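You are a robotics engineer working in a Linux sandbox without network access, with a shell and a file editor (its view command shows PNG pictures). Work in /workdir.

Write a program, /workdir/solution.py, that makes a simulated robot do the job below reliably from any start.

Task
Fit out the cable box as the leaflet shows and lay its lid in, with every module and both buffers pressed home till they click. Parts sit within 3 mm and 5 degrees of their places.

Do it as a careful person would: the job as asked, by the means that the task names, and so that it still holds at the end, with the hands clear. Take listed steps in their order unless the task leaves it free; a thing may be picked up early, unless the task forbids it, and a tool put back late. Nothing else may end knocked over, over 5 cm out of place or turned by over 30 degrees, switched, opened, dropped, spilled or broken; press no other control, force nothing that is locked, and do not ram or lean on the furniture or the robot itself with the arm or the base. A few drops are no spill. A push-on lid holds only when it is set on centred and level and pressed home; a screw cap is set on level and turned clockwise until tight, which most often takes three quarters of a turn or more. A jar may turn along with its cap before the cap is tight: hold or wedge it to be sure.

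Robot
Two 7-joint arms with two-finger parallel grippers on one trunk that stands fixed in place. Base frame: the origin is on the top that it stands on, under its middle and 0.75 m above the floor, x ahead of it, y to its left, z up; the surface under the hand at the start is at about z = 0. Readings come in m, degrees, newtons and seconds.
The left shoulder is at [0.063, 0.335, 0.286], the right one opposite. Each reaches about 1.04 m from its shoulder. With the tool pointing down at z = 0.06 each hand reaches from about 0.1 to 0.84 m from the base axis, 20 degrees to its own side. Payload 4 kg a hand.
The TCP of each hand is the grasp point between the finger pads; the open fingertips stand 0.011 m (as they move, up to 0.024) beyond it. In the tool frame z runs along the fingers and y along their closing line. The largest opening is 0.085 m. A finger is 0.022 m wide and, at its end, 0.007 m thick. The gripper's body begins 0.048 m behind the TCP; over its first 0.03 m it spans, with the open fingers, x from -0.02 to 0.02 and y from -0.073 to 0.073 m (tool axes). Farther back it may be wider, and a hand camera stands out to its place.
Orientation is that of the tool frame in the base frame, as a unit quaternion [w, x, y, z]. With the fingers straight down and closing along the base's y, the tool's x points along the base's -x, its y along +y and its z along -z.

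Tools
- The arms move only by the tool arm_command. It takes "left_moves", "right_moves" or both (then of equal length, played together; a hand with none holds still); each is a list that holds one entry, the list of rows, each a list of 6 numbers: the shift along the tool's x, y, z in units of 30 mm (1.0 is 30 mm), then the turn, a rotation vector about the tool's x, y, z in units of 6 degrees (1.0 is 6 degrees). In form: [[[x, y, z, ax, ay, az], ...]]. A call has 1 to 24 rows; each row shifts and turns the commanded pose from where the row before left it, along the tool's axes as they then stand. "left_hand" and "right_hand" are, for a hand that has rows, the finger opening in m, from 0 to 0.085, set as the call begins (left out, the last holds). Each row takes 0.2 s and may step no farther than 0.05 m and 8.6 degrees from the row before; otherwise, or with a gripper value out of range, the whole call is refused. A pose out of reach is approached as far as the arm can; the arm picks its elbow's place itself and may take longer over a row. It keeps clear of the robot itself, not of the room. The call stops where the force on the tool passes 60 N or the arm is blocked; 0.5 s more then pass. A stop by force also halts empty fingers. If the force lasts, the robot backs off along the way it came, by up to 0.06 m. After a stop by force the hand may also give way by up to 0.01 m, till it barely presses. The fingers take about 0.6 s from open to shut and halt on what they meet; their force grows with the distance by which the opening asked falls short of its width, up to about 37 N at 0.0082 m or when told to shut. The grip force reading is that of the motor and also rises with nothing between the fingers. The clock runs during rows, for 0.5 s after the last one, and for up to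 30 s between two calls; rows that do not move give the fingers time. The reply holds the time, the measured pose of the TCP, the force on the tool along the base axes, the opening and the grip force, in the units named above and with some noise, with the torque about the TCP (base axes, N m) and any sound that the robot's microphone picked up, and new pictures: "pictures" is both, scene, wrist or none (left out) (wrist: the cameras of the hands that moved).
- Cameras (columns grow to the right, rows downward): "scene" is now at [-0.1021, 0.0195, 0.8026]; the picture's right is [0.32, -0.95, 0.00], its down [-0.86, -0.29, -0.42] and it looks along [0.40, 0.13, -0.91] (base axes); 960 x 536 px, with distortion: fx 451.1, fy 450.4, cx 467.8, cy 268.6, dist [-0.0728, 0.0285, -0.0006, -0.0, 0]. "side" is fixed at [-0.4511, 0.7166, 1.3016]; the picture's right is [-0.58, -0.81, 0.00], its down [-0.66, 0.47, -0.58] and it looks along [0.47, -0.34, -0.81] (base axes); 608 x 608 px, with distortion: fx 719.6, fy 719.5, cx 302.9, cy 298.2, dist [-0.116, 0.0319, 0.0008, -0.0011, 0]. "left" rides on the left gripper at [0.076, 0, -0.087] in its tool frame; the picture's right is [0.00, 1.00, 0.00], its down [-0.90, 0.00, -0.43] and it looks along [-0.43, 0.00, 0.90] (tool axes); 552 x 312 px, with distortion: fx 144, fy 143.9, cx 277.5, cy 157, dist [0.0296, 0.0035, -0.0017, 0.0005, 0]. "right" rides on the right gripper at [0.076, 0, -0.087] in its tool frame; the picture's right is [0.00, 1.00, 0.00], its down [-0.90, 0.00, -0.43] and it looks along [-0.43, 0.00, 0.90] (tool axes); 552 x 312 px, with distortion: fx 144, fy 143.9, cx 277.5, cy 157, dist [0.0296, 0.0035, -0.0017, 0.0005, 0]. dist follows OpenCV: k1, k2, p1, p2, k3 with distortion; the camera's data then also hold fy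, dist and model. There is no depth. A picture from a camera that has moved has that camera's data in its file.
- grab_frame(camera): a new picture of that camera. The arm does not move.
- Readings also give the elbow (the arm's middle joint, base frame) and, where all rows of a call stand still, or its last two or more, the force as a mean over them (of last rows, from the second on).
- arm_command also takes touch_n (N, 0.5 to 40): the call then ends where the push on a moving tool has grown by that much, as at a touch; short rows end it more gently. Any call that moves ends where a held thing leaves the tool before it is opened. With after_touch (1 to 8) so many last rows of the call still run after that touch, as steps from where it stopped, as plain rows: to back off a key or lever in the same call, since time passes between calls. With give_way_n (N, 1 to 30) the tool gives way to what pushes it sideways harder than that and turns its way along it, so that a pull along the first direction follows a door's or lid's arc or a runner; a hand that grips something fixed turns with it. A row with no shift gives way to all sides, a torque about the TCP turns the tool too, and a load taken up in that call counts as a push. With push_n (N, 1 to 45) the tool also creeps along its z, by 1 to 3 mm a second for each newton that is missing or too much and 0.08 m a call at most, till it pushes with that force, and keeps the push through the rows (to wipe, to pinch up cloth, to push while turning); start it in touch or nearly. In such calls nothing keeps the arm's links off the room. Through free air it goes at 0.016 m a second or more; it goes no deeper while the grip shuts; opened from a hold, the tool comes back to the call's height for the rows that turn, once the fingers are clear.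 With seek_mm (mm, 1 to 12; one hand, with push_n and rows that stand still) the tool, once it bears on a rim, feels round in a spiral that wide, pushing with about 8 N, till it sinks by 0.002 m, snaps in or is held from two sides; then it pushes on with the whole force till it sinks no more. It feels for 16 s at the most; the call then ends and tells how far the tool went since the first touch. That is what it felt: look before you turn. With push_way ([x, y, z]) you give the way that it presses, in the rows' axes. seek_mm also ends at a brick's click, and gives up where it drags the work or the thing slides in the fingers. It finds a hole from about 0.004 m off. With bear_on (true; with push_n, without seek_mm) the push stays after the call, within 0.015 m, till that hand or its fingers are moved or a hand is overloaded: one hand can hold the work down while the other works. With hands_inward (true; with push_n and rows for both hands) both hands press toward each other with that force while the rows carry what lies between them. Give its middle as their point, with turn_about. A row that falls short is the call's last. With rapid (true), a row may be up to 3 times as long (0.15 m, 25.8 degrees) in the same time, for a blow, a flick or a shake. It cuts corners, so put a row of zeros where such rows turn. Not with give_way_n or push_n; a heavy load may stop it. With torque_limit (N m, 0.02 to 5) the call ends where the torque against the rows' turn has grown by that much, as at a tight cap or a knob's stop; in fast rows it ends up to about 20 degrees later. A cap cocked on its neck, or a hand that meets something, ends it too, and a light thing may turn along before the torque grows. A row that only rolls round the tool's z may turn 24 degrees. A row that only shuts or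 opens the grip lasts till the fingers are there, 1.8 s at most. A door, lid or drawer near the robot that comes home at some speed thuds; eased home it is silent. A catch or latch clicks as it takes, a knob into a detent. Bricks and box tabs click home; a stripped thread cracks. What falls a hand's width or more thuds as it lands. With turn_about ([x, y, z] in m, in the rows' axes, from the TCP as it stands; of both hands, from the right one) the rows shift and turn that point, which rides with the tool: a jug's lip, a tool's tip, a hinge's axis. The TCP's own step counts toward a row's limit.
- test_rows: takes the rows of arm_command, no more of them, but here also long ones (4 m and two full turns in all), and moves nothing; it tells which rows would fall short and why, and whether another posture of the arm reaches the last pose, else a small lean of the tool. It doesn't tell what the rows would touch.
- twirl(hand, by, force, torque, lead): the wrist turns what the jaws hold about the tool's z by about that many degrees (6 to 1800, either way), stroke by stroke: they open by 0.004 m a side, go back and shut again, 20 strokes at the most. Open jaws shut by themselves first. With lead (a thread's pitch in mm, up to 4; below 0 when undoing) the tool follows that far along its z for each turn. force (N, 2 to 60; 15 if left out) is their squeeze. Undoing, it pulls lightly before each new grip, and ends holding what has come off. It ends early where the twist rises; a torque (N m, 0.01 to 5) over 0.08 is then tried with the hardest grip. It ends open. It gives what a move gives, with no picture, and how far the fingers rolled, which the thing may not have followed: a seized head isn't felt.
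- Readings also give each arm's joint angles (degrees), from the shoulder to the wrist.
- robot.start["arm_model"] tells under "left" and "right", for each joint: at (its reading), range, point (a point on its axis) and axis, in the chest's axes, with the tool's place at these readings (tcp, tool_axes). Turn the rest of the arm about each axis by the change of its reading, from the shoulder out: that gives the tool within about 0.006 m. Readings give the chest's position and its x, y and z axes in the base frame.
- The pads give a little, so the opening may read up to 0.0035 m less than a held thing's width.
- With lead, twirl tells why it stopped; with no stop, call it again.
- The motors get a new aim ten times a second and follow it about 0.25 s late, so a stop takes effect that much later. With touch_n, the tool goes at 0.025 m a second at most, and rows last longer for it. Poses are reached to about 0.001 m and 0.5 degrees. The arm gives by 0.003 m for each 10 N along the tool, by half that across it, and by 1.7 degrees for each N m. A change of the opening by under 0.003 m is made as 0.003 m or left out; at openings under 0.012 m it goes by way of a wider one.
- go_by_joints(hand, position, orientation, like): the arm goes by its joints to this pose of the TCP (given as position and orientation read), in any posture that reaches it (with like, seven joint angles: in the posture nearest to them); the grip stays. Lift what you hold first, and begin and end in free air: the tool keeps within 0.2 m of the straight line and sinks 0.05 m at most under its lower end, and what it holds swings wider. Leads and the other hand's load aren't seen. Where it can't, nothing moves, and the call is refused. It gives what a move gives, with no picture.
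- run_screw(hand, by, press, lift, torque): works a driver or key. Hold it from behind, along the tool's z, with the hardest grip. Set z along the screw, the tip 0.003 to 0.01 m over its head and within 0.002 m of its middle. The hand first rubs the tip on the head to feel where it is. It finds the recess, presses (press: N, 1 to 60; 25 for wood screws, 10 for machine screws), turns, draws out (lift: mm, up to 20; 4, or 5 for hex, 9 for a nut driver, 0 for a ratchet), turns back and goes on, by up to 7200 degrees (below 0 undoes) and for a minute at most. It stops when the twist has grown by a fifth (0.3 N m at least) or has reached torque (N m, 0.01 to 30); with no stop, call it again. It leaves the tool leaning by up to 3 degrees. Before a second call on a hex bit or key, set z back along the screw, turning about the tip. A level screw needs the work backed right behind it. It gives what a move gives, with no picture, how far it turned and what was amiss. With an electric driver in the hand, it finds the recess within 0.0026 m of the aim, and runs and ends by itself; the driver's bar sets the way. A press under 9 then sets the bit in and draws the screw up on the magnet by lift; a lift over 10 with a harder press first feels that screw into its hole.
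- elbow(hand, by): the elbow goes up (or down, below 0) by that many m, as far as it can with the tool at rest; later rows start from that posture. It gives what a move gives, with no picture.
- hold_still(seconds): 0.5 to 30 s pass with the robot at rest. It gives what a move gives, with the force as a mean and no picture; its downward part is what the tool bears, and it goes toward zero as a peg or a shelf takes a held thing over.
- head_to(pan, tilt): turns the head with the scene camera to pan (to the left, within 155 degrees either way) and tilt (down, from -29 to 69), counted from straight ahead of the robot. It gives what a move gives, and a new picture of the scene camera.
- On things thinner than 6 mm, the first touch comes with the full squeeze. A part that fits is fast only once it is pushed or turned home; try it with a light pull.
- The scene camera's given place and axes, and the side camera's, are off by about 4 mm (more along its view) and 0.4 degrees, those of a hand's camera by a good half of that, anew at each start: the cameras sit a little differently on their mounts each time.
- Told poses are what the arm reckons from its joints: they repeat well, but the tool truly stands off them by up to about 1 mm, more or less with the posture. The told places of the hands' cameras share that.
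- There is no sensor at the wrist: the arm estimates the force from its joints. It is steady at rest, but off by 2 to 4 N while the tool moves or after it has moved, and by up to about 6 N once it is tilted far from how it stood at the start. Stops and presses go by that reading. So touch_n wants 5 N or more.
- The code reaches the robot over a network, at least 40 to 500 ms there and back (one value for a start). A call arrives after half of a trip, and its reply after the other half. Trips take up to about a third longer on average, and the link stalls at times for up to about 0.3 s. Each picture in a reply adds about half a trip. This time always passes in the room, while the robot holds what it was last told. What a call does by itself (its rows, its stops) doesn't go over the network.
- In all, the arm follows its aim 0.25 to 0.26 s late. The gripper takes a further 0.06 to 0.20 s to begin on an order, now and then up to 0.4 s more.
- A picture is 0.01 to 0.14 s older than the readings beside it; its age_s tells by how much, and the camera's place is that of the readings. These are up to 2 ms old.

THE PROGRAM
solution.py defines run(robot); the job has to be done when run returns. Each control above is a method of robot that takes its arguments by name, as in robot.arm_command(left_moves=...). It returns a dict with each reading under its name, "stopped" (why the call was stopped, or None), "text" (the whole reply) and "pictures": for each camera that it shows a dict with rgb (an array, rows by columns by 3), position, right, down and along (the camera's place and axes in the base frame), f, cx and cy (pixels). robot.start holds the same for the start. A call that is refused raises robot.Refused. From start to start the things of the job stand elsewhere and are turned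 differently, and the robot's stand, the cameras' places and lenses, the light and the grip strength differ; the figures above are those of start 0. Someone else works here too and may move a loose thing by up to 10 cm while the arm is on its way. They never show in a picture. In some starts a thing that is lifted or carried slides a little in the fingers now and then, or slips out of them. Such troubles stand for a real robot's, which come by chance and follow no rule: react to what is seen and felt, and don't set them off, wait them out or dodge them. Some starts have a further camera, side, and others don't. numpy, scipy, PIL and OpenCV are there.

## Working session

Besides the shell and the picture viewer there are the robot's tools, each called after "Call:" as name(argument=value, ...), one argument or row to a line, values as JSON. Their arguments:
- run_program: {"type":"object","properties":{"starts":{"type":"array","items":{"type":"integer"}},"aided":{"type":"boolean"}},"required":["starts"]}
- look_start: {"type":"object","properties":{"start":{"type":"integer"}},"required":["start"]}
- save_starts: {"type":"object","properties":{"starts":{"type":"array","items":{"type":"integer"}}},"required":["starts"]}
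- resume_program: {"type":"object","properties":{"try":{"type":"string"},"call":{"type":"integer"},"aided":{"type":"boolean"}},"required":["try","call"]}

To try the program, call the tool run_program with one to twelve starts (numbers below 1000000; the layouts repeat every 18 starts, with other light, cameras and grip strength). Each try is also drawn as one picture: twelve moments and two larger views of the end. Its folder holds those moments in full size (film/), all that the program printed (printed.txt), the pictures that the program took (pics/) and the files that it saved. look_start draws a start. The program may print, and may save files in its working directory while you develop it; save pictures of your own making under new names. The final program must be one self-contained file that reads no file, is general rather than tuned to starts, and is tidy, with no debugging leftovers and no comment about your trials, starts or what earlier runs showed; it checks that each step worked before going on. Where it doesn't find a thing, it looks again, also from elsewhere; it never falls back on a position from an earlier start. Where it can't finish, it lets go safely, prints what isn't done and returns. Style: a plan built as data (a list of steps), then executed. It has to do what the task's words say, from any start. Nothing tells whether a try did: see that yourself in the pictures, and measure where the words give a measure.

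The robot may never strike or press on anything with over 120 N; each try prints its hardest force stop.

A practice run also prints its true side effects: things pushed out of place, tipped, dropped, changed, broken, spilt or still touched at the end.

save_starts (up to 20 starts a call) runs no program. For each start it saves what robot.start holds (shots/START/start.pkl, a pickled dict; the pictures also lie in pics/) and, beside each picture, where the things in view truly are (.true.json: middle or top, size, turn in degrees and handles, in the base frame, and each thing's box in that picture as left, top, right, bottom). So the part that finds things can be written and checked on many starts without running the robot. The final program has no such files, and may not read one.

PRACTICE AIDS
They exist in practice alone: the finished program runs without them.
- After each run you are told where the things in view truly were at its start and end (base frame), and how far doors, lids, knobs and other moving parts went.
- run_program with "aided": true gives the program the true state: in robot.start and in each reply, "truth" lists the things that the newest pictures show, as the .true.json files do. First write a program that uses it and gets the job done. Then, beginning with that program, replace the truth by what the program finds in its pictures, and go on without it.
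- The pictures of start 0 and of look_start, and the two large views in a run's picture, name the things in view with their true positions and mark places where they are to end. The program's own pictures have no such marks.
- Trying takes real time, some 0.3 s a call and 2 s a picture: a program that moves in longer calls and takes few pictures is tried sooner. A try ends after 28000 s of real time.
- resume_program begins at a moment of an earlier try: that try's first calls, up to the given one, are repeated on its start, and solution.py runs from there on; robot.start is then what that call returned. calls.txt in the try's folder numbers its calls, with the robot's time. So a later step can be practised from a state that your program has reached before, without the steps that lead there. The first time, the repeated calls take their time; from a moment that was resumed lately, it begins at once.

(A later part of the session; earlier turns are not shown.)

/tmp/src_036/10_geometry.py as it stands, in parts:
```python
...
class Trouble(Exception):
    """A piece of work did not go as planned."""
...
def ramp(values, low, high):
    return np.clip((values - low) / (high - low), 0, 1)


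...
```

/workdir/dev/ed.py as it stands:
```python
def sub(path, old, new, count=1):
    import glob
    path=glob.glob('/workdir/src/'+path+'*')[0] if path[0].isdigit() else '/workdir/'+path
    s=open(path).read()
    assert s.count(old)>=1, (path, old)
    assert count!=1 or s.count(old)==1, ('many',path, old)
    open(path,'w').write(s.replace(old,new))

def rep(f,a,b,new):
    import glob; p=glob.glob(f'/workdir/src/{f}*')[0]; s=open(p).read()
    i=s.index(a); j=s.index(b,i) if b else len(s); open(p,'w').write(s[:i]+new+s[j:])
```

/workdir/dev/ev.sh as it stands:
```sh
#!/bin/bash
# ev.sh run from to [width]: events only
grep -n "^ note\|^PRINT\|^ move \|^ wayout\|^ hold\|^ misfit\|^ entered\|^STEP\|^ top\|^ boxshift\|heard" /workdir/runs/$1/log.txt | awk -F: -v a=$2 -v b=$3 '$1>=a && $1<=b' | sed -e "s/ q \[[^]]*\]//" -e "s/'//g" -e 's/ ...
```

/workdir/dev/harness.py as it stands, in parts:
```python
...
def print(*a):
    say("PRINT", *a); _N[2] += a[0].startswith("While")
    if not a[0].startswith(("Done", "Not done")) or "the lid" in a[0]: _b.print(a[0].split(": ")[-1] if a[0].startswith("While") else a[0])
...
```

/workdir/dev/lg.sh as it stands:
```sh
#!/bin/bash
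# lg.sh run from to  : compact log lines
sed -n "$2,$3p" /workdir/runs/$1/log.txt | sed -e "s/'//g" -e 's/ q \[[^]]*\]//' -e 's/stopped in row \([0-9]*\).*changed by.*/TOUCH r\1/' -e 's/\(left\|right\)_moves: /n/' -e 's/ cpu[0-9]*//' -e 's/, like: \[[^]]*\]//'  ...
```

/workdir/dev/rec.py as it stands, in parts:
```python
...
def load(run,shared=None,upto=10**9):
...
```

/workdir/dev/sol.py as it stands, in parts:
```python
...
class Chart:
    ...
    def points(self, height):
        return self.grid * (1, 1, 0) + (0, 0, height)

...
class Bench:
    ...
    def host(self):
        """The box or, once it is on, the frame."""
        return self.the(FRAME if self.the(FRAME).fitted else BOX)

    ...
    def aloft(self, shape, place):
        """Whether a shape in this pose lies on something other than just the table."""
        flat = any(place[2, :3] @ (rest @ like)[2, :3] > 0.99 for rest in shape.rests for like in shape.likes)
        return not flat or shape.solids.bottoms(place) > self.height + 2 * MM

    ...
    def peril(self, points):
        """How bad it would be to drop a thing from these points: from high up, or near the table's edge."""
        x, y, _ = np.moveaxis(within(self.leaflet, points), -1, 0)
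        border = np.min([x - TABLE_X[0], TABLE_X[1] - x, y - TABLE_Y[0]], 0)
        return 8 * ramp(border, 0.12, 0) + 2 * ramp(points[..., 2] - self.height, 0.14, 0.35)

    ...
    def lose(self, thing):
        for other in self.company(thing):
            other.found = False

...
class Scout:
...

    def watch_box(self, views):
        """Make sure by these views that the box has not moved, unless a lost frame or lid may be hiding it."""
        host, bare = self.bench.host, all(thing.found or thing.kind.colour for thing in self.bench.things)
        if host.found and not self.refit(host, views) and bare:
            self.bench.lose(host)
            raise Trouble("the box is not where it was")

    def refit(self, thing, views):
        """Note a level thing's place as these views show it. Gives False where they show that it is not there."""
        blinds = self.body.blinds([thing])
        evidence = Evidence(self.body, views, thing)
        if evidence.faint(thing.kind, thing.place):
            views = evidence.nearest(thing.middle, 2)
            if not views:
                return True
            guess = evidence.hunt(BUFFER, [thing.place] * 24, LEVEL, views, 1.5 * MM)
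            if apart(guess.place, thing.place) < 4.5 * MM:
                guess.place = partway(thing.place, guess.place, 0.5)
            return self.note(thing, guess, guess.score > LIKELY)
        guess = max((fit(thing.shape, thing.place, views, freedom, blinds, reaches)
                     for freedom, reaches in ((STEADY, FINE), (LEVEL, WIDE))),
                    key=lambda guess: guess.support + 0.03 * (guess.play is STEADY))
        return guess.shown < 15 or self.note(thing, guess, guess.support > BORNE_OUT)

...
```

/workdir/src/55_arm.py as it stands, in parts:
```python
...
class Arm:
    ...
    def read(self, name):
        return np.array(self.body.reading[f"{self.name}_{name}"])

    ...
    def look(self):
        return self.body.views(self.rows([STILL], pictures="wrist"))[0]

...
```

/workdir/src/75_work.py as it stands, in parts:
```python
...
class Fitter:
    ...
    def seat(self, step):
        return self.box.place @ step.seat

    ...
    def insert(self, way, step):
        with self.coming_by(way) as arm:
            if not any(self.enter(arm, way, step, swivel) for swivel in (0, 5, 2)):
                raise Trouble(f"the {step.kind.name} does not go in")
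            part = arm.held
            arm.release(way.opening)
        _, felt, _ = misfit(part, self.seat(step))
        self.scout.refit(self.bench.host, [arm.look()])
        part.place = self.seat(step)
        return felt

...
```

```bash
cd /workdir && python - <<'E'
import pickle, numpy as np
th, m, h, L = pickle.load(open('runs/037_start94/stock.pkl','rb'))
for n,p in th: print(n, None if p is None else (p[:3,3]*1000).round())
for c in [(-.6,-.7),(.6,-.7),(.6,.1),(-.6,.1)]: print(((L@[*c,0,1])[:2]*1000).round())
print(np.linalg.inv(L)@[-.162,.124,.17,1])
E
ls runs/037_start94 runs/037_start94/film; tail -5 runs/037_start94/printed.txt | cut -c1-400
```

```text
box [ 214. -392.   -9.]
frame [222.  44.  -9.]
lid [ 488. -227.   -9.]
switch [ 421. -387.   -9.]
charger [ 138. -191.   -9.]
buffer holder [100.  22.  -9.]
socket [ 570. -589.   -9.]
socket [ 432. -526.   -9.]
grommet [-249.  -47.   -9.]
grommet [-122.   13.   -9.]
data module [ 498. -464.   -9.]
buffer [ 73. -53.  -2.]
buffer [-74. -60.  -2.]
[-428.   37.]
[ 360. -868.]
[ 963. -342.]
[175. 562.]
[-0.4908419  -0.44195403  0.178734    1.        ]
runs/037_start94:
calls.txt
film
film.png
log.txt
pics
printed.txt
solution.py
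state0.pkl
state1.pkl
state2.pkl
state3.pkl
state4.pkl
state5.pkl
state6.pkl
stock.pkl
views.pkl

runs/037_start94/film:
00_0s.png
01_75s.png
02_240s.png
03_471s.png
04_853s.png
05_1134s.png
06_1359s.png
07_1784s.png
08_2425s.png
09_2740s.png
10_3035s.png
11_3264s.png
the grommet is not to be found.
the grommet is not to be found.
the grommet is not to be found.
the grommet is not to be found.
DEV CAP
```

```bash
cd /workdir && cat src/45_planner.py; sed -n 1,62p src/40_chain.py
```

```text
# ---------------------------------------------------------------- keeping clear of things

MARGIN = 10 * MM
LINK_RADIUS = 0.07
SWIVELS = (0, 25, -25, 50, -50)
ELBOW_UP_FOLDS = ((8, 139, 33), (22, 118, 40), (-8, 130, 58), (8, 90, 82))
UPRIGHT_FOLDS = ((-12, 25, 15), (8, 25, 15))
MAST = (drum(55, (0, 45)) + rod((0, 0, 0), (0, 0, 0.06), 0.042) + block((-112, 82), 32, (82, 102))
        + block((-100, -50), 25, (100, 118)) + rod((0, 0, 0.1), (-0.155, 0, 0.72), 0.024)
        + rod((-0.13, 0, 0.78), (-0.11, 0, 0.85), 0.1))


def link_solids(chain, posture):
    """An arm without its hand."""
    joints = chain.forward(np.array([posture]))[1][0]
    return rod(chain.shoulder, joints[3], 0.06) + rod(joints[3], joints[5], 0.055)


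def foot_solids(chain):
    foot = pose((*chain.shoulder[:2], 0))
    return (rod((0, 0, 0), (0, 0, 0.2), 0.048) + rod((0, 0, 0.22), (0, 0, 0.29), 0.068)
            + block(51, 51, (0, 3)) + block((-62, -30), 28, (0, 110), 8)).moved(foot)


class Clearance:
    """Tells how near one arm, with what it holds, comes to the room, and finds ways through it."""

    def __init__(self, chain, room, floor, hand):
        self.chain, self.room, self.floor, self.hand = chain, room, floor, hand

    def of_hand(self, tools):
        return np.minimum(self.hand.gaps_to(self.room, tools), self.hand.bottoms(tools) - self.floor)

    def of_links(self, postures):
        joints = self.chain.forward(postures)[1]
        centres = np.concatenate([np.linspace(joints[:, 1], joints[:, 3], 9)[4:],
                                  np.linspace(joints[:, 3], joints[:, 5], 7)[1:]])
        return np.minimum(self.room.gaps(centres), centres[..., 2] - self.floor).min(0) - LINK_RADIUS

    def of_arm(self, postures):
        postures = np.asarray(postures)
        return np.minimum(self.of_hand(self.chain.forward(postures)[0]), self.of_links(postures))

    def postures(self, strokes):
        """For each stroke, a row of tool poses, the posture to begin it in and its cost, infinite if out of reach."""
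        chosen, costs = np.zeros((len(strokes), 7)), np.full(len(strokes), np.inf)
        wrists = strokes[..., :3, 3] - self.chain.hand * strokes[..., :3, 2] - self.chain.shoulder
        near = (np.abs(np.linalg.norm(wrists, axis=-1) - 0.485) < 0.245).all(1)
        for swivel, bend in itertools.product(SWIVELS, (1, -1)):
            open_ = np.flatnonzero(near & np.isinf(costs))
            if not len(open_):
                break
            found, slack = self.chain.solve(strokes[open_].reshape(-1, 4, 4), swivel, bend)
            good = (slack > 2) & (found[:, 3] > 20) & (np.abs(found[:, 4]) < 125) & (np.abs(found[:, 5]) > 8)
            good[good] = self.of_links(found[good]) > MARGIN
            cost = np.where(good, 4 / np.maximum(slack, 1) + np.abs(found[:, 6]) / 400 + abs(swivel) / 20, np.inf)
            found = found.reshape(len(open_), -1, 7)
            smooth = np.ptp(found, axis=1).max(1) < 60
            chosen[open_], costs[open_] = found[:, 0], np.where(smooth, cost.reshape(len(open_), -1).max(1), np.inf)
        return chosen, costs

    def passes(self, start, end):
        postures = np.linspace(start, end, 3 + int(np.abs(end - start).max() / 2))
        return all(gaps.min() > min(MARGIN, gaps[0] - MM, max(gaps[-1] - MM, 0))
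                   for gaps in (self.of_links(postures), self.of_hand(self.chain.forward(postures)[0])))

    def waypoints(self, start, goal, strays):
        """Postures by which a route may lead: over its ends, folded ones, and so many strays round each of them."""
        postures = []
        for end in (start, goal):
            tool = self.chain.forward(end[None])[0][0]
            lifted, slack = self.chain.solve([raised(tool, height) for height in (0.04, 0.1, 0.2, 0.3)],
                                             end[2] * self.chain.signs[2], np.sign(end[5] * self.chain.signs[5]))
            postures += list(lifted[slack > 1])
        for swing in np.unique(np.clip(np.add.outer((start[0], goal[0]), (-40, 0, 40)), -170, 170)):
            postures += [folded(swing, fold, roll) for fold in ELBOW_UP_FOLDS + UPRIGHT_FOLDS
                         for roll in (start[6], goal[6])]
        postures = np.vstack([postures, np.random.default_rng(0).normal(np.repeat([start, goal] * 8 + postures, strays, 0), 15)])
        return list(postures[(self.of_arm(postures) > MARGIN) & (self.chain.slack(postures) > 2)])

    def route(self, start, goal, peril=None, strays=0):
        """The shortest and least perilous chain of postures from start to goal whose straight joint moves are clear."""
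        nodes = np.array([start, goal] + self.waypoints(start, goal, strays))
        costs = np.linalg.norm((nodes[:, None] - nodes) * (1, 1, 1, 1, 0.6, 0.6, 0.4), axis=2) + 5
        if peril:
            passing = np.linspace(nodes[:, None], nodes, 9)[1:4:2].reshape(-1, 7)
            perils = peril(self.chain.forward(passing)[0][:, :3, 3]).reshape(2, *costs.shape).mean(0)
            costs *= 1 + (perils + perils.T) / 2
        checked = set()
        while True:
            lengths, previous = dijkstra(costs, indices=1, return_predecessors=True)
            if np.isinf(lengths[0]):
                if strays > 2:
                    raise Trouble("there is no clear way for the arm")
                return self.route(start, goal, peril, strays + 2)
            path = [0]
            while path[-1] != 1:
                path.append(previous[path[-1]])
            for leg in zip(path, path[1:]):
                if leg not in checked and not self.passes(*nodes[list(leg)]):
                    costs[leg] = costs[leg[::-1]] = np.inf
                    break
                checked.add(leg)
            else:
                return nodes[path]


def folded(swing, fold, roll):
    return np.array([swing, fold[0], 0, fold[1], 0, fold[2], roll], float)
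# ---------------------------------------------------------------- arm kinematics

class Chain:
    """Forward and inverse kinematics of one arm, for many postures at once."""

    def __init__(self, model, chest):
        self.limits = np.array(model["range"], float)
        self.points = carry(chest, model["point"])
        self.axes = unit(np.array(model["axis"]) @ chest[:3, :3].T)
        self.tool = chest @ pose(model["tcp"], Rotation.from_matrix(np.transpose(model["tool_axes"])).as_matrix())
        tools, points, axes = self.forward(-np.array([model["at"]]))
        self.tool, self.points, self.axes = tools[0], points[0], axes[0]
        self.signs = np.sign(self.axes[np.arange(7), [2, 1, 2, 1, 2, 1, 2]])
        self.shoulder = np.append(self.points[0, :2], self.points[1, 2])
        self.upper, self.fore = np.diff(self.points[[1, 3, 5], 2])
        self.hand = self.tool[2, 3] - self.points[5, 2]

    def forward(self, postures):
        """Tool poses, joint places and joint axes for rows of joint angles."""
        count = len(postures)
        axes, place = np.tile(np.eye(3), (count, 1, 1)), np.zeros((count, 3))
        joints, ways = [], []
        for point, axis, angles in zip(self.points, self.axes, np.radians(postures).T):
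            joints.append(axes @ point + place)
            ways.append(axes @ axis)
            axes = axes @ spins(axis, angles)
            place = joints[-1] - axes @ point
        moved = np.tile(np.eye(4), (count, 1, 1))
        moved[:, :3, :3], moved[:, :3, 3] = axes, place
        return moved @ self.tool, np.stack(joints, 1), np.stack(ways, 1)

    def solve(self, tools, swivel=0.0, bend=1):
        """Postures for tool poses with the upper arm rolled by swivel, and how far each is from a joint's end."""
        tools = np.asarray(tools)
        wrist = tools[:, :3, 3] - self.hand * tools[:, :3, 2] - self.shoulder
        fold = ((wrist ** 2).sum(1) - self.upper ** 2 - self.fore ** 2) / (2 * self.upper * self.fore)
        elbow = np.arccos(np.clip(fold, -0.95, 0.995))
        roll = np.full(len(tools), np.radians(swivel))
        out, aside = self.fore * np.sin(elbow) * np.cos(roll), self.fore * np.sin(elbow) * np.sin(roll)
        along = self.upper + self.fore * np.cos(elbow)
        lean = np.arccos(np.clip(wrist[:, 2] / np.hypot(out, along), -1, 1)) - np.arctan2(out, along)
        swing = np.arctan2(wrist[:, 1], wrist[:, 0]) - np.arctan2(aside, out * np.cos(lean) + along * np.sin(lean))
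        postures = np.degrees(np.column_stack([swing, lean, roll, elbow] + [0 * roll] * 3)) * self.signs
        moving = [0, 1, 3]
        for _ in range(4):
            _, joints, ways = self.forward(postures)
            miss = wrist + self.shoulder - joints[:, 5]
            levers = np.cross(ways[:, moving], joints[:, 5:6] - joints[:, moving])
            step = np.linalg.solve(levers @ levers.transpose(0, 2, 1) + 1e-5 * np.eye(3), levers @ miss[..., None])
            postures[:, moving] += np.clip(np.degrees(step[..., 0]), -10, 10)
        straight, joints, _ = self.forward(postures)
        reached = np.linalg.norm(wrist + self.shoulder - joints[:, 5], axis=1) < MM
        rest = self.tool[:3, :3] @ straight[:, :3, :3].transpose(0, 2, 1) @ tools[:, :3, :3] @ self.tool[:3, :3].T
        postures[:, 4:] = self.signs[4:] * np.degrees(np.column_stack([
            np.arctan2(bend * rest[:, 1, 2], bend * rest[:, 0, 2]),
            bend * np.arccos(np.clip(rest[:, 2, 2], -1, 1)),
            np.arctan2(bend * rest[:, 2, 1], -bend * rest[:, 2, 0])]))
        postures = wrapped(postures)
        return postures, np.where(reached, self.slack(postures), -1.0)

    def slack(self, postures):
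        return np.minimum(postures - self.limits[:, 0], self.limits[:, 1] - postures).min(-1)
```

```bash
cd /workdir && cat > dev/slips.py <<'E'
import re, glob, sys, numpy as np
for f in sorted(glob.glob('/workdir/runs/0[2-9]*/log.txt')):
    L = open(f).read().split('\n')
    if f.split('/')[-2][:3] < (sys.argv[1] if len(sys.argv)>1 else '000'): continue
    for i, l in enumerate(L):
        if l.startswith('PRINT') and 'slipped' in l:
            name = l.split(': the ')[-1].split(' slipped')[0]
            calls = [k for k in range(i-1, max(i-60,0), -1) if re.match(r'\s+c\d+ t', L[k])]
            m = re.search(r'c\d+ t(\d+).*?\(([-\d.]+) ([-\d.]+) ([-\d.]+) \| yaw \S+ tilt ([\d.]+)', L[calls[0]])
            t, x, y, z, tilt = map(float, m.groups())
            g = next((k for k in calls if '_hand' in L[k]), None)
            tg = float(re.search(r' t(\d+)', L[g]).group(1)) if g else np.nan
            ws = [re.search(r' w([-\d.]+)', L[k]).group(1) for k in calls if g and k >= g][::-1]
            ask = re.search(r"_hand': ([\d.]+)", L[g]).group(1) if g else ''
            mv = next((k for k in range(i, len(L)) if L[k].startswith(' move') or L[k].startswith(' misfit')), None)
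            end = None
            if mv:
                n = next((k for k in range(mv, i, -1) if L[k].startswith(' note ' + name) and L[k].endswith('ok')), None)
                if n: end = np.array(re.search(r'\(([-\d.]+) ([-\d.]+) ([-\d.]+)', L[n]).groups(), float)
            print(f.split('/')[-2], name[:7], 'ask', ask, 'after %.0fs' % (t - tg), 'z%.0f tilt%.0f' % (z, tilt), 'went', None if end is None else round(np.hypot(end[0]-x, end[1]-y)), ws[0] if ws else '', ws[-2:])
E
python dev/slips.py
```

```text
022_start26 charger ask 0.0 after 4s z104 tilt15 went 3 44.8 ['44.4', '0.0']
022_start26 grommet ask 0.0 after 5s z113 tilt0 went 20 12.0 ['12.0', '0.0']
022_start26 frame ask 0.0 after 2s z82 tilt0 went 60 17.6 ['17.6', '0.0']
022_start26 lid ask 0.0 after 5s z98 tilt0 went 5 6.8 ['6.8', '0.0']
022_start28 switch ask 0.0 after 4s z100 tilt15 went 6 44.7 ['44.7', '0.0']
022_start28 charger ask 0.0 after 3s z98 tilt15 went 6 44.7 ['44.7', '4.4']
022_start28 buffer ask 0.0 after 20s z109 tilt10 went 50 12.5 ['12.5', '0.0']
022_start28 buffer ask 0.0 after 14s z89 tilt15 went 13 12.5 ['12.5', '0.0']
023_start41 grommet ask 0.0 after 16s z196 tilt9 went 256 11.6 ['11.6', '0.0']
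023_start41 grommet ask 0.0 after 3s z69 tilt30 went 32 38.0 ['38.0', '0.0']
023_start47 switch ask 0.0 after 6s z115 tilt0 went 51 44.8 ['44.8', '0.0']
023_start50 charger ask 0.0 after 5s z111 tilt0 went 17 44.8 ['44.8', '0.0']
023_start50 grommet ask 0.0 after 15s z142 tilt4 went 98 12.0 ['12.0', '0.0']
024_start53 socket ask 0.0 after 8s z124 tilt15 went 6 44.9 ['44.9', '0.0']
025_start58 grommet ask 0.0 after 14s z127 tilt19 went 123 12.0 ['11.6', '0.0']Traceback (most recent call last):
  File "/workdir/dev/slips.py", line 13, in <module>
    ws = [re.search(r' w([-\d.]+)', L[k]).group(1) for k in calls if g and k >= g][::-1]
          ^^^^^^^^^^^^^^^^^^^^^^^^^^^^^^^^^^^^^
AttributeError: 'NoneType' object has no attribute 'group'
```

```bash
cd /workdir && sed -i 's/for k in calls if g and k >= g\]/for k in calls if g and k >= g and re.search(r" w([-\\d.]+)", L[k])]/' dev/slips.py && python dev/slips.py 025
```

```text
025_start58 grommet ask 0.0 after 14s z127 tilt19 went 123 12.0 ['11.6', '0.0']
025_start58 grommet ask 0.0 after 26s z96 tilt45 went 30 29.6 ['0.0', '0.0']
025_start58 grommet ask 0.0 after 2s z32 tilt0 went 25 37.6 ['37.6', '0.0']
025_start58 grommet ask 0.0 after 8s z96 tilt11 went None 38.0 ['38.0', '0.0']
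027_start58 grommet ask 0.035 after 3s z82 tilt30 went 514 38.0 ['36.8', '35.6']
029_start58 grommet ask 0.033 after 6s z82 tilt0 went None 37.2 ['34.4', '37.6']
030_start58 grommet ask 0.0 after 12s z171 tilt26 went 44 29.6 ['29.6', '0.0']
030_start58 grommet ask 0.0 after 1s z34 tilt30 went 47 29.6 ['25.6', '0.0']
030_start58 grommet ask 0.0 after 2s z77 tilt30 went 31 29.6 ['29.6', '0.0']
030_start58 grommet ask 0.0 after 7s z84 tilt30 went 48 29.6 ['29.6', '0.0']
031_start58 grommet ask 0.026 after 5s z83 tilt45 went None 29.6 ['26.8', '26.8']
031_start58 grommet ask 0.024 after 4s z66 tilt45 went None 29.6 ['23.6', '23.6']
031_start58 grommet ask 0.0 after 3s z47 tilt30 went None 29.2 ['1.6', '0.0']
033_start58 grommet ask 0.026 after 7s z128 tilt0 went None 29.6 ['29.6', '26.8']
034_start73 socket ask 0.0 after 6s z98 tilt30 went 20 44.9 ['44.9', '0.0']
034_start73 grommet ask 0.0 after 2s z90 tilt0 went 11 11.5 ['11.5', '0.0']
034_start73 grommet ask 0.026 after 17s z128 tilt59 went 189 29.5 ['29.5', '26.4']
034_start73 frame ask 0.0 after 5s z152 tilt1 went 51 17.5 ['17.3', '0.0']
034_start77 grommet ask 0.0 after 9s z156 tilt15 went 100 11.6 ['11.6', '0.0']
034_start78 data mo ask 0.0 after 9s z118 tilt0 went 37 44.7 ['44.7', '0.0']
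034_start78 grommet ask 0.0 after 3s z86 tilt30 went 11 12.0 ['12.0', '0.0']
036_start85 frame ask 0.0 after 2s z72 tilt0 went 62 17.7 ['17.7', '0.0']
037_start94 grommet ask 0.0 after 7s z171 tilt38 went None 11.5 ['9.6', '0.0']
037_start95 socket ask 0.0 after 8s z123 tilt0 went 81 44.8 ['44.8', '0.0']
037_start95 grommet ask 0.0 after 3s z53 tilt15 went 3 12.0 ['0.0', '0.0']
037_start95 grommet ask 0.026 after 8s z67 tilt45 went 56 29.6 ['30.0', '26.8']
037_start95 grommet ask 0.026 after 15s z257 tilt22 went 92 29.6 ['29.6', '26.4']
037_start95 frame ask 0.0 after 8s z145 tilt0 went 76 17.6 ['0.0', '0.0']
037_start95 buffer ask 0.0 after 4s z47 tilt60 went None 12.4 ['12.4', '0.0']
```

```bash
cd /workdir/dev && grep -n -A3 "^def ramp" ../src/10_geometry.py; python - <<'E'
from ed import sub, rep
rep('64', '    def watch_box', '    def refit', '''    def watch_box(self, views):
        """Make sure by these views that the box has not moved, unless the loose frame or lid may be hiding it."""
        bench, held = self.bench, [arm.held for arm in self.body.arms]
        covers = [thing for thing in (bench.the(FRAME), bench.the(LID)) if not thing.fitted and thing not in held]
        bare = all(thing.found and not bench.aloft(thing.shape, thing.place) for thing in covers)
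        if bare and bench.host.found and not self.refit(bench.host, views):
            bench.lose(bench.host)
            raise Trouble("the box is not where it was")

''')
sub('75', '''        self.scout.refit(self.bench.host, [arm.look()])
        part.place = self.seat(step)''', '''        if part.kind.colour:
            self.scout.refit(self.bench.host, [arm.look()])
        part.place = self.seat(step)''')
sub('52', '''        border = np.min([x - TABLE_X[0], TABLE_X[1] - x, y - TABLE_Y[0]], 0)
        return 8 * ramp(border, 0.12, 0) + 2 * ramp(points[..., 2] - self.height, 0.14, 0.35)''',
'''        border, fall = np.min([x - TABLE_X[0], TABLE_X[1] - x, y - TABLE_Y[0]], 0), points[..., 2] - self.height
        return 8 * ramp(border, 0.12 + np.abs(fall), 0) + 2 * ramp(fall, 0.14, 0.35)''')
E
./lg.sh 037_start95 1262 1300 150; ./ev.sh 037_start95 1282 2000; wc -l ../runs/037_start95/log.txt; tail -3 ../runs/037_start95/log.txt | cut -c1-200
```

```text
91:def ramp(values, low, high):
92-    return np.clip((values - low) / (high - low), 0, 1)
93-
94-

move buffer right SEAT take 2.6 (391.5 -22.5 15.2 -48.1 60.0) op32 give 1.5 (213.2 -51.3 66.0 -176.1 30.0) op20 5.0s
c837 t2243 arm {n1, right_hand: 0.032} (122.9 -218.3 1277.4 -120.4 28.0) F [4.2, -1.5, -2.8] w32.8
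c838 t2246 go_ {hand: left} (632.9 -86.7 673.8 -153.3 75.4) F [-0.3, 0.9, -2.2] w32.8
c839 t2248 go_ {hand: left} (170.0 264.9 1277.2 86.8 28.1) F [0.6, 0.5, -2.1] w32.8
c840 t2253 go_ {hand: right} (552.3 117.1 645.4 -98.2 59.6) F [3.3, -1.2, -0.3] w32.8
c841 t2257 go_ {hand: right} (426.6 -61.3 251.9 -47.9 59.8) F [1.9, -0.3, -0.7] w32.8
c842 t2259 go_ {hand: right} (426.6 -60.7 51.4 -48.1 60.0) F [1.6, -2.9, 0.5] w32.8
c844 t2260 arm {n1, pictures: wrist} (426.4 -60.8 51.9 -48.1 59.8) F [1.5, -2.9, 0.4] w32.8 v210
note buffer (370.2 -2.1 -1.0 -41.6 90.0) sup 0.58 shown 0 score 0.58 ok
c845 t2261 arm {n2} (427.4 -61.2 51.3 -41.5 60.3) F [1.4, 1.1, 1.1] w32.8
c846 t2265 arm {n13, touch_n: 6} (392.5 -21.8 20.9 -41.7 60.3) F [1.7, -0.9, -0.2] w32.8
c847 t2267 arm {n13, touch_n: 6} (393.1 -22.1 14.1 -41.5 60.3) F [2.3, 0.6, 1.5] w32.8  TOUCH r8
c848 t2269 arm {n9, touch_n: 6} (393.2 -22.1 14.1 -41.5 60.3) F [2.1, 1.0, 1.4] w32.8  TOUCH r4
c849 t2270 arm {n1} (392.1 -21.6 15.1 -41.6 59.6) F [3.6, 0.0, -0.7] w32.8
c850 t2271 arm {n1, right_hand: 0.0} (392.2 -21.6 15.1 -41.7 59.6) F [3.5, 0.1, -0.8] w12.4
c851 t2272 arm {n2, touch_n: 12} (393.4 -21.9 21.1 -41.7 60.3) F [1.6, -0.9, 0.0] w12.4
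c852 t2273 arm {n3, touch_n: 12} (398.9 -30.4 27.3 -41.7 59.6) F [0.7, -0.4, 1.1] w12.4
c853 t2275 arm {n4} (421.0 -55.1 47.0 -46.7 60.1) F [1.6, -0.3, -1.2] w0.0  stopped in row 4 (right hand): the held thing left the tool; the commanded
PRINT While trying to click a buffer into the left hole: the buffer slipped out of the fingers.
c854 t2276 go_ {hand: right} (421.1 -55.2 88.1 -46.6 60.0) F [2.1, -2.4, -1.4] w0.0
c855 t2279 go_ {hand: right} (430.1 -53.4 117.4 -30.3 0.2) F [0.8, 0.0, -1.0] w0.0
c856 t2280 arm {n1, pictures: wrist} (430.1 -53.7 116.9 -30.3 0.4) F [0.7, 0.1, -0.9] w0.0 v211
c857 t2287 go_ {hand: right} (406.2 -39.8 121.5 -149.7 19.8) F [3.3, 1.1, 0.5] w0.0
c858 t2288 arm {n1, pictures: wrist} (406.2 -39.8 121.4 -149.6 19.8) F [3.2, 1.2, 0.4] w0.0 v212
c859 t2297 go_ {hand: right} (442.6 -101.7 76.5 -60.2 45.2) F [0.8, -0.9, -0.8] w0.0
c860 t2298 arm {n1, pictures: wrist} (442.5 -102.0 76.4 -60.1 45.2) F [0.8, -0.9, -0.8] w0.0 v213
c861 t2306 go_ {hand: right} (470.2 -189.3 163.2 -134.8 0.3) F [0.2, -0.8, -2.0] w0.0
c862 t2307 arm {n1, pictures: wrist} (470.2 -189.3 163.0 -134.8 0.2) F [0.2, -0.7, -1.7] w0.0 v214
c863 t2309 go_ {hand: right} (352.8 -52.9 163.2 -134.8 0.3) F [2.4, 0.3, -1.5] w0.0
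c864 t2310 arm {n1, pictures: wrist} (353.1 -53.0 163.2 -134.8 0.2) F [2.4, -0.1, -1.6] w0.0 v215
c865 t2312 go_ {hand: right} (234.9 83.8 163.0 -134.8 0.2) F [3.2, -1.0, -1.9] w0.0
c866 t2313 arm {n1, pictures: wrist} (235.3 83.5 163.2 -134.8 0.3) F [3.2, -1.0, -1.9] w0.0

1282:PRINT  the buffer slipped out of the fingers.
1312: note frame (298.9 -141.5 36.0 -56.0 0.0) sup 0.73 n2807 ok
1319: note buffer (394.7 -26.4 11.0 -214.4 0.0) sup 0.45 n0 score 0.45 REJECTED
1332: note buffer (361.1 -783.7 -0.6 -28.5 90.0) sup 0.22 n0 score 0.22 REJECTED
1343: note buffer (-25.4 -330.4 -0.6 -114.9 90.0) sup 0.27 n0 score 0.27 REJECTED
1354: note buffer (45.4 -419.0 -0.6 -256.9 90.0) sup 0.25 n0 score 0.25 REJECTED
1415: note frame (298.6 -141.5 36.0 -56.0 0.0) sup 0.77 n2751 ok
1424: note buffer (394.5 -26.8 11.0 -191.8 0.0) sup 0.39 n0 score 0.39 REJECTED
1432: note buffer (165.7 -6.4 -0.6 -160.3 90.0) sup 0.23 n0 score 0.23 REJECTED
1442: note buffer (55.2 -388.1 -0.6 -164.8 90.0) sup 0.27 n0 score 0.27 REJECTED
1451: note frame (298.6 -141.5 36.0 -56.1 0.0) sup 0.92 n288 ok
1452: note buffer (515.5 -13.8 31.9 -119.7 60.2) sup 0.30 n46 score 0.27 REJECTED
1453 ../runs/037_start95/log.txt
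 note frame (298.6 -141.5 36.0 | yaw -56.1 tilt 0.0) sup 0.92 shown 288 score 0.00 ok
 note buffer (515.5 -13.8 31.9 | yaw -119.7 tilt 60.2) sup 0.30 shown 46 score 0.27 REJECTED
   c971 t2671 cpu564 go_ {'hand': 'left', 'like': [45.0, 36.0, 0.0, 94.0, 0.0, 50.0, 45.0]} (406.6 -13.5 117.3 | yaw 89.9 tilt 0.2) q [44, 36, -1, 94, 1, 50, 44] F [-1.8, -0.5, -0.1] w32.8   
```

```bash
cd /workdir/dev && sed -n 1312,1319p ../runs/037_start95/log.txt | grep view; sed -n 1415,1424p ../runs/037_start95/log.txt | grep view; cat show.py; cat ctx.py; cat ../src/62_search.py
```

```text
   view 220 left
   view 221 left
   view 245 left
   view 246 left
# show.py run kindname v1,v2.. [r z] [overlay 0/1] ; several groups separated by '/'
from rec import *
import sys
ims=[]
for g in ' '.join(sys.argv[2:]).split('/'):
    a=g.split(); ns=[int(x) for x in a[2].split(',')]; V=load(a[0],upto=max(ns)+1); r,z=(int(a[3]),int(a[4])) if len(a)>3 else (25,6)
    name,_,k=a[1].partition(':'); name=name.replace('_',' ')
    for n in ns:
        v=V[n]; ts=[p for kk,p,f in v.meta['things'] if kk==name]
        if name=='all': ims.append(draw(v,[(KINDS[kk].shape,p) for kk,p,f in v.meta['things']] if len(a)>5 else [],z)); continue
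        p=ts[int(k or 0)] if name[0].isalpha() else pose(np.array(eval(name))/1000)
        sh=KINDS[name].shape if name[0].isalpha() else None
        ims.append(draw(v,[(sh,p)] if len(a)>5 else [],z,carry(p,sh.middle) if sh else p[:3,3],r))
vis.sheet(ims,int(sys.argv[1]),'a.png')
from rec import *
import fake
cv2.setNumThreads(1)
def scene(run,V,n):
    m=V[n].meta; b=Bench(THINGS); b.height=m['height']; b.leaflet=m['leaflet']; b.mounts=V[n].mounts
    for t,(k,p,f) in zip(b.things,m['things']):
        t.fitted=f
        if p is not None: t.place,t.found=p,True
    return Body(fake.Fake(int(run.split('start')[1])%18),b)
# ---------------------------------------------------------------- finding things in views

random = np.random.default_rng(0)
OVERLAP = 8 * MM
# In different lights: how bright a buffer's side is against the table, and how much brighter its top.
BUFFER_LIGHTS = ((0.85, 0.35), (0.7, 0.2), (0.7, 0.08))


def tinted(colour, tints):
    """From 0 to 1, how well tints, the logarithms of colours over the table's, go with a colour's name."""
    red, green, blue = np.moveaxis(tints, -1, 0)
    if colour == "red":
        return ramp(red - green, 0.35, 0.6)
    if colour == "blue":
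        return ramp(blue - red, 0.35, 0.6)
    if colour == "wood":
        return ramp(red - blue, 0.2, 0.35) * ramp(red - green, 0.55, 0.4)
    plain = ramp(np.abs(red - blue), 0.45, 0.3)
    return plain * ramp(green, *{"black": (-0.4, -0.85), "pale": (-1.6, -1.2), "white": (-0.95, -0.6)}[colour])


def standing_out(values, reach):
    """By how much each cell of a map exceeds its surroundings, where it is not part of a line or a border."""
    sides = [ndimage.shift(values, spoke[:2] * reach, order=0, mode="nearest") for spoke in spokes(24)]
    return values - np.minimum(sides[:12], sides[12:]).max(0)


def buffer_shades(axes, points, sight):
    """How bright a buffer and its shadow look past points round its middle, in each light and for each of its axes."""
    axes = axes[:, None].astype("f")
    offsets = points.astype("f") + axes * 9 * MM
    rise, along = axes @ sight.astype("f") + 1e-6, np.einsum("nij,nij->ni", offsets, axes)
    across, run = offsets - along[..., None] * axes, sight.astype("f") - rise[..., None] * axes
    pace = (run ** 2).sum(2) + 1e-6
    passing = -np.einsum("nij,nij->ni", across, run) / pace
    miss = np.einsum("nij,nij->ni", across, across) - passing ** 2 * pace
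    offsets -= axes * 12 * MM
    ground = offsets - sight.astype("f") * (offsets[..., 2:] + 6 * MM) / np.float32(sight[2])
    shadows = 1 - 0.4 * np.minimum((7.5 * MM) ** 2 / np.einsum("nij,nij->ni", ground, ground), 1)
    nearest, shades = np.full(shadows.shape, np.inf, "f"), shadows
    for (radius, (low, high)), light in zip(BUFFER_DRUMS, (0.95, 1)):
        chord = np.sqrt(np.maximum((radius * MM) ** 2 - miss, 0) / pace)
        middle, span = ((low + high) / 2 * MM - along) / rise, (high - low) / 2 * MM / np.abs(rise)
        enter = np.maximum(passing - chord, middle - span)
        hit = enter < np.minimum(np.minimum(passing + chord, middle + span), nearest)
        upward = np.where(enter > middle - span, (across[..., 2] + enter * run[..., 2]) / (radius * MM),
                          -np.sign(rise) * axes[..., 2])
        shades = np.where(hit, [light * (side + gain * np.clip(upward, -1, 1)) for side, gain in BUFFER_LIGHTS], shades)
        nearest = np.where(hit, enter, nearest)
    return np.log(shades)


def best(guesses):
    return max(guesses, key=lambda guess: guess.score)


def strewn(shape, place, scatter, blinds, table):
    """Random poses in which a shape that drops from about a place first meets something other than the table."""
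    count, middle = int(12000 + scatter / MM * 1200), carry(place, shape.middle)
    seeds = np.tile(place, (count, 1, 1))
    if len(shape.rests) > 1:
        seeds[:, :3, :3] = spins((0, 0, 1), random.uniform(0, 2 * np.pi, count)) @ random.choice(shape.rests, count)[:, :3, :3]
    tumbles = random.normal(0, 0.25, (count, 3)) * random.choice((0.1, 1, 2, 4, 8)[:1 + len(shape.rests)], (count, 1))
    seeds[:, :3, :3] = Rotation.from_rotvec(tumbles).as_matrix() @ seeds[:, :3, :3]
    seeds[:, :3, 3] = random.normal(middle, scatter * random.choice((0.2, 1, 1), (count, 1))) - seeds[:, :3, :3] @ shape.middle
    chart, sky = Chart(pose(middle), (-0.3, 0.3), (-0.3, 0.3), 2 * MM), middle + (0, 0, 99)
    relief = sky[2] - (sky[2] - table) * np.minimum(blinds.reach(sky, chart.points(table) - sky), 1)
    points = shape.sketch[0][:80, 0].astype("f") @ seeds[:, :3, :3].transpose(0, 2, 1).astype("f") + seeds[:, None, :3, 3].astype("f")
    columns, rows = np.clip((points[..., :2] - middle[:2] + 0.3) / chart.cell + 0.5, 0, len(relief) - 1).astype(int).T
    lifts = (relief[rows, columns].T - points[..., 2]).max(1)
    lifts -= random.uniform(0, 0.6 * min(shape.radius, 0.03), count) * random.choice((0, 0, 1), count)
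    seeds[:, 2, 3] += lifts
    return seeds[(lifts + points[..., 2].min(1) > table + 1.5 * MM) & (seeds[:, 2, 3] < table + 0.12)]


class Evidence:
    """Views, with all else that is known to stand in them, against which many poses of a thing are scored at once."""

    def __init__(self, body, views, thing):
        bench, blinds = body.bench, body.blinds(body.bench.company(thing))
        self.bench, self.blinds, self.depths, self.tints, self.fields = bench, blinds, {}, {}, {}
        self.decoys = [] if thing.found or not thing.kind.colour else bench.known()
        table = bench.chart(0.015, 0.03).points(bench.height)
        for view in views:
            self.depths[view] = np.minimum(view.robot_depths, view.depths(blinds) + 2 * MM)
            bare = table[view.sees(table, self.depths[view])]
            if len(bare) > 5:
                shades = view.shades()
                self.tints[view] = shades - np.percentile(sample(shades, view.pixels(bare)), 60, axis=0).astype("f")
        self.views = list(self.tints)

    def ridges(self, view):
        """A view's edges. In the search for a lost part, those that known things account for count less."""
        if view not in self.fields:
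            drawn = np.zeros_like(view.ridges)
            for other in self.decoys:
                edges = other.shape.edges[other.shape.showing(within(other.place, view.eye), other.shape.edges)]
                edges = edges[view.sees(carry(other.place, edges[:, 0]), cv2.dilate(self.depths[view], None) + 4 * MM)]
                ends = view.pixels(carry(other.place, edges[:, :1] + edges[:, 1:2] * EDGE_STEP * np.array([[-0.5], [0.5]])))
                for (start, end), way in zip(ends.round().astype(int), as_complex(unit(ends[:, 1] - ends[:, 0])) ** 2):
                    cv2.line(drawn, start, end, (float(way.real), float(way.imag)), 3)
            explained = ramp((unit(view.ridges) * drawn).sum(2, keepdims=True), 0.4, 0.8)
            self.fields[view] = view.ridges * (1 - 0.65 * explained).astype("f")
        return self.fields[view]

    def nearest(self, point, count):
        """The views that show a point most finely."""
        points = point + CORNERS * 8 * MM
        shares = {view: view.sees(points, self.depths[view]).mean() for view in self.views}
        return sorted((view for view in self.views if shares[view] >= 0.5),
                      key=lambda view: view.grain(point) / shares[view])[:count]

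    def laid(self, chart, height, read):
        """The mean over the views of what `read` makes of their tints, laid on a chart at a height over the table."""
        points, total, weight = chart.points(self.bench.height + height), 0, 0.3
        for view in self.views:
            pixels = view.pixels(points)
            seen = view.sees(points, self.depths[view], pixels)
            if seen.any():
                share = seen * np.minimum(2.5 * MM / view.grain(points), 1) ** 2
                total, weight = total + share * read(sample(self.tints[view], pixels), seen), weight + share
        return total / weight + np.zeros(points.shape[:2])

    def faint(self, kind, place):
        """Whether this is a buffer on the pale table, where its edges hardly show."""
        return kind is BUFFER and abs(kind.shape.solids.bottoms(place) - self.bench.height) < MM

    def likeness(self, places, view):
        """How well a view agrees with the shades of a buffer on the table, in each of many poses."""
        def detail(patches):
            return (patches - ndimage.gaussian_filter(patches, 2, axes=(1, 2))).reshape(len(patches), -1)

        middles = places[:, :3, 3] + places[:, :3, :3] @ BUFFER.shape.middle
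        middles, rows = np.unique(middles.round(5), axis=0, return_inverse=True)
        axes, columns = np.unique(places[:, :3, 2].round(3), axis=0, return_inverse=True)
        sight, steps = unit(middles.mean(0) - view.eye), np.arange(-14, 15) * MM
        side = unit(np.cross(sight, view.place[:3, 1]))
        patch = steps[:, None, None] * side + steps[:, None] * np.cross(sight, side)
        points, whole = middles[:, None, None] + patch, np.exp(-(np.hypot(steps[:, None], steps) / (13 * MM)) ** 4)
        pixels = view.pixels(points)
        windows = (whole * view.sees(points, self.depths[view] + 4 * MM, pixels)).reshape(len(middles), -1)
        seen = sample(self.tints[view], pixels, cv2.INTER_CUBIC).mean(3)
        seen = unit(windows * detail(np.maximum(seen, np.median(seen) - 0.6)))
        drawn = buffer_shades(axes, patch.reshape(-1, 3), sight).reshape(-1, *whole.shape)
        drawn = detail(ndimage.gaussian_filter(drawn, view.grain(middles[0]) / MM, axes=(1, 2))).T
        matches = (seen * windows) @ drawn / np.sqrt(windows ** 2 @ drawn ** 2 + 1e-9)
        matches = matches.reshape(len(middles), -1, len(axes)).max(1)
        return matches[rows, columns] * ramp(windows.sum(1) / whole.sum(), 0, 0.7)[rows]

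    def scores(self, kind, places, views, tolerance):
        """From 0 to 1, how well the views bear out each pose, by edges within a tolerance and by colour."""
        if self.faint(kind, places[0]):
            return np.maximum(np.mean([self.likeness(places, view) for view in views], 0), 0) ** 1.5
        edges, sights, showing = kind.shape.sketch
        usable = np.flatnonzero(showing.mean(0) > 0.02)[:36 if tolerance > 3 * MM else 180]
        axes, origins = places[:, :3, :3].transpose(0, 2, 1), places[:, None, :3, 3]
        points, ways = edges[usable, 0] @ axes + origins, edges[usable, 1] @ axes * MM
        skin = (0.75 * edges[:20, 0] + 0.25 * kind.shape.middle) @ axes + origins
        total = 0
        for view in views:
            grain = view.grain(origins[0, 0])
            blur = max(tolerance / grain - 0.5, 0.1)
            field = cv2.GaussianBlur(self.ridges(view), (0, 0), blur) * np.float32(np.hypot(1, blur))
            eyes = ((view.eye - origins) @ places[:, :3, :3])[:, 0] - kind.shape.middle
            pixels = view.pixels(points)
            along = as_complex(view.pixels(points + ways) - pixels)
            lengths = np.abs(along) * showing[(eyes @ sights.T).argmax(1)][:, usable]
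            shown = lengths * view.sees(points, self.depths[view] + 4 * MM, pixels)
            match = (as_complex(sample(field, pixels)) * along.conj() / (along + 1e-6)).real
            score = (shown * np.clip(match, -0.3, 1)).sum(1) / (0.7 * shown.sum(1) + 0.3 * lengths.sum(1) + 1e-6)
            if kind.colour:
                pixels = view.pixels(skin)
                seen = view.sees(skin, self.depths[view], pixels)
                agreeing = (seen * tinted(kind.colour, sample(self.tints[view], pixels))).sum(1) / (seen.sum(1) + 0.5)
                score = score * (0.2 + 0.8 * agreeing ** 2)
            total = total + score
        return total / len(views)

    def marked(self, kind, place):
        """How well the views show the marks that tell a part's pose from its twin."""
        if kind is GROMMET:
            points, total = carry(place, kind.marks), 0
            for view in self.views:
                hidden = kind.shape.solids.hide(within(place, view.eye), kind.marks) | ~view.sees(points, self.depths[view])
                pale, dark = sample(self.tints[view], view.pixels(points)).mean(2).T
                total += np.clip(pale - dark - 0.1, -0.2, 0.2) @ ~hidden.any(1)
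            return total
        sightings = [Sighting(shape, place, view, self.blinds) for view in self.views
                     for shape in (kind.shape, Shape(kind.shape.solids, kind.marks))]
        measures = [sighting.measure(place, 2) for sighting in sightings if len(sighting.edges) > 3]
        return sum(np.mean(clear * np.exp(-(misses / 0.7) ** 2)) for _, _, misses, _, clear in measures)

    def hunt(self, kind, seeds, freedom, views, tolerance):
        """Narrow many rough poses down to the one that fits best."""
        shape, places = kind.shape, np.array(seeds)
        free = np.abs(freedom).sum(1) > 0
        while True:
            scores = self.scores(kind, places, views, tolerance)
            places = places[np.argsort(-scores)[:8 * free.sum()]]
            if tolerance < min(MM, shape.radius / 30):
                break
            tolerance *= 0.65 if free.sum() < 6 else 0.8
            copies = np.repeat(places, 4 * free.sum(), 0)
            changes = random.normal(size=(len(copies), 6)) * free * tolerance
            middles = copies[:, :3, :3] @ shape.middle + copies[:, :3, 3] + changes[:, :3]
            copies[:, :3, :3] = Rotation.from_rotvec(changes[:, 3:] / shape.radius).as_matrix() @ copies[:, :3, :3]
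            copies[:, :3, 3] = middles - copies[:, :3, :3] @ shape.middle
            places = np.concatenate([places, copies])
        guess = (Guess(shape, places[0], freedom, self.blinds, scores.max()) if self.faint(kind, places[0])
                 else fit(shape, places[0], views, freedom, self.blinds, FINE))
        cores = carry(guess.place, shape.solids.balls[shape.solids.balls[:, 3] > 0, :3])
        overlap = -self.blinds.gaps(carry(guess.place, shape.edges[:, 0])).min()
        if overlap < min(OVERLAP, shape.radius / 3) and np.mean(self.blinds.gaps(cores) < 0) < 0.45:
            guess.score = np.sqrt(max(self.scores(kind, guess.place[None], views, MM)[0], 0) * guess.support)
        return guess

    def resting(self, kind, spot):
        """The best pose, if any view shows the spot, of a small part that lies about there on whichever face."""
        views = self.nearest(spot, 3)
        if not views:
            return []
        step, reach = kind.shape.radius / 4.5, 6 if kind is BUFFER else 2
        seeds = np.array([pose((spot[0] + x * step, spot[1] + y * step, self.bench.height)) @ turn(z=yaw)
                          for x, y in itertools.product(range(-reach, reach + 1), repeat=2) for yaw in range(0, 360, 15)])
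        guesses = [self.hunt(kind, seeds @ rest, LEVEL, views, 0.6 * step) for rest in kind.shape.rests]
        return [best(guesses)]

    def fallen(self, kind, place):
        """The best poses, each at another spot, of a part that has dropped from a place onto other things."""
        views = self.nearest(np.append(carry(place, kind.shape.middle)[:2], self.bench.height + 0.06), 4)
        guesses = [best([rough] + self.tumbled(kind, rough.place, 6 * MM, self.nearest(rough.middle, 3), 3))
                   for rough in self.tumbled(kind, place, 40 * MM, views, 8)]
        return [guess for guess in guesses if guess is best(
            other for other in guesses if np.linalg.norm(other.middle - guess.middle) < 10 * MM)]

    def tumbled(self, kind, place, scatter, views, count):
        """The best poses, at so many spots, of a part that lies anyhow on other things round about a place."""
        shape, seeds = kind.shape, strewn(kind.shape, place, scatter, self.blinds, self.bench.height)
        if not views or not len(seeds):
            return []
        tolerance, guesses = np.clip(shape.radius / 8, 3.1 * MM, 9 * MM), []
        scores = np.concatenate([self.scores(kind, some, views, tolerance) for some in np.array_split(seeds, 1 + len(seeds) // 5000)])
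        middles = seeds[:, :3, :3] @ shape.middle + seeds[:, :3, 3]
        while len(guesses) < count and scores.max() > 0:
            near = np.linalg.norm(middles - middles[scores.argmax()], axis=1) < 3.5 * tolerance
            guesses.append(self.hunt(kind, seeds[near], FREE, views, tolerance))
            scores[near] = 0
        return guesses

    def spots(self, kind):
        """Places on the table where a small part of this kind may lie, the likeliest first."""
        def cue(tints, seen):
            grey = tints.mean(2)
            if kind.colour == "pale":
                return ramp(np.maximum(ndimage.white_tophat(grey, 7), ndimage.black_tophat(grey, 7)), 0.03, 0.2)
            if kind.colour == "white":
                return ramp(ndimage.morphological_gradient(grey, 5), 0.08, 0.35)
            return tinted(kind.colour, tints)

        chart, size = self.bench.chart(3 * MM, 0.01), kind.shape.radius / (3 * MM)
        height = carry(kind.shape.rests[0], kind.shape.middle)[2] * 1.3
        points = chart.points(self.bench.height + height)
        cues = self.laid(chart, height, cue) * (self.blinds.gaps(points - (0, 0, height / 2)) > height / 2 + 2 * MM)
        blobs = standing_out(cv2.GaussianBlur(cues, (0, 0), size / 4), 1.2 * size + 3)
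        peaks = (blobs == ndimage.maximum_filter(blobs, int(2 * size) + 3)) & (blobs > 0.08)
        return points[peaks][np.argsort(-blobs[peaks])]

    def large(self, kind, freedom, height=0.0):
        """Level poses of the box, the frame or the lid at a height over the table, either way round, the best first."""
        chart, edges = self.bench.chart(4 * MM), kind.shape.edges
        edges = edges[(np.abs(edges[:, 1, 2]) < 0.5) & kind.shape.showing(np.array([0, 0, 9]), edges)]
        levels = np.round(edges[:, 0, 2] / 0.02)
        layers, vacant = [], self.blinds.gaps(chart.points(self.bench.height + 10 * MM)) > 7.5 * MM
        for level in np.unique(levels):
            points, ways, _ = edges[levels == level].transpose(1, 0, 2)
            field = self.laid(chart, height + points[:, 2].mean(), lambda tints, seen: as_complex(ridges(tints, seen)))
            layers.append((ndimage.gaussian_filter(field * vacant, 0.7), points, as_complex(ways) ** 2))
        found = [raised(place, self.bench.height + height) for place in chart.sweep(layers, 2, 3)]
        reverse = next(place for place in found if place[:3, 0] @ found[0][:3, 0] < -0.98)
        guesses = []
        for place in (found[0], found[0] @ turn(z=180), reverse):
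            points = carry(place, edges[:, 0])
            views = sorted(self.views, key=lambda view: -view.sees(points).mean() / view.grain(place[:3, 3]))
            guesses.append(self.hunt(kind, [place] * 40, freedom, views[:5], 6 * MM))
        return sorted(guesses, key=lambda guess: -guess.support)
```

```bash
cd /workdir/dev && OMP_NUM_THREADS=1 python show.py 4 037_start95 "(395,-27,2)" 211,212,213,220,221,245,246,210 20 6
```

```text
(no output)
```

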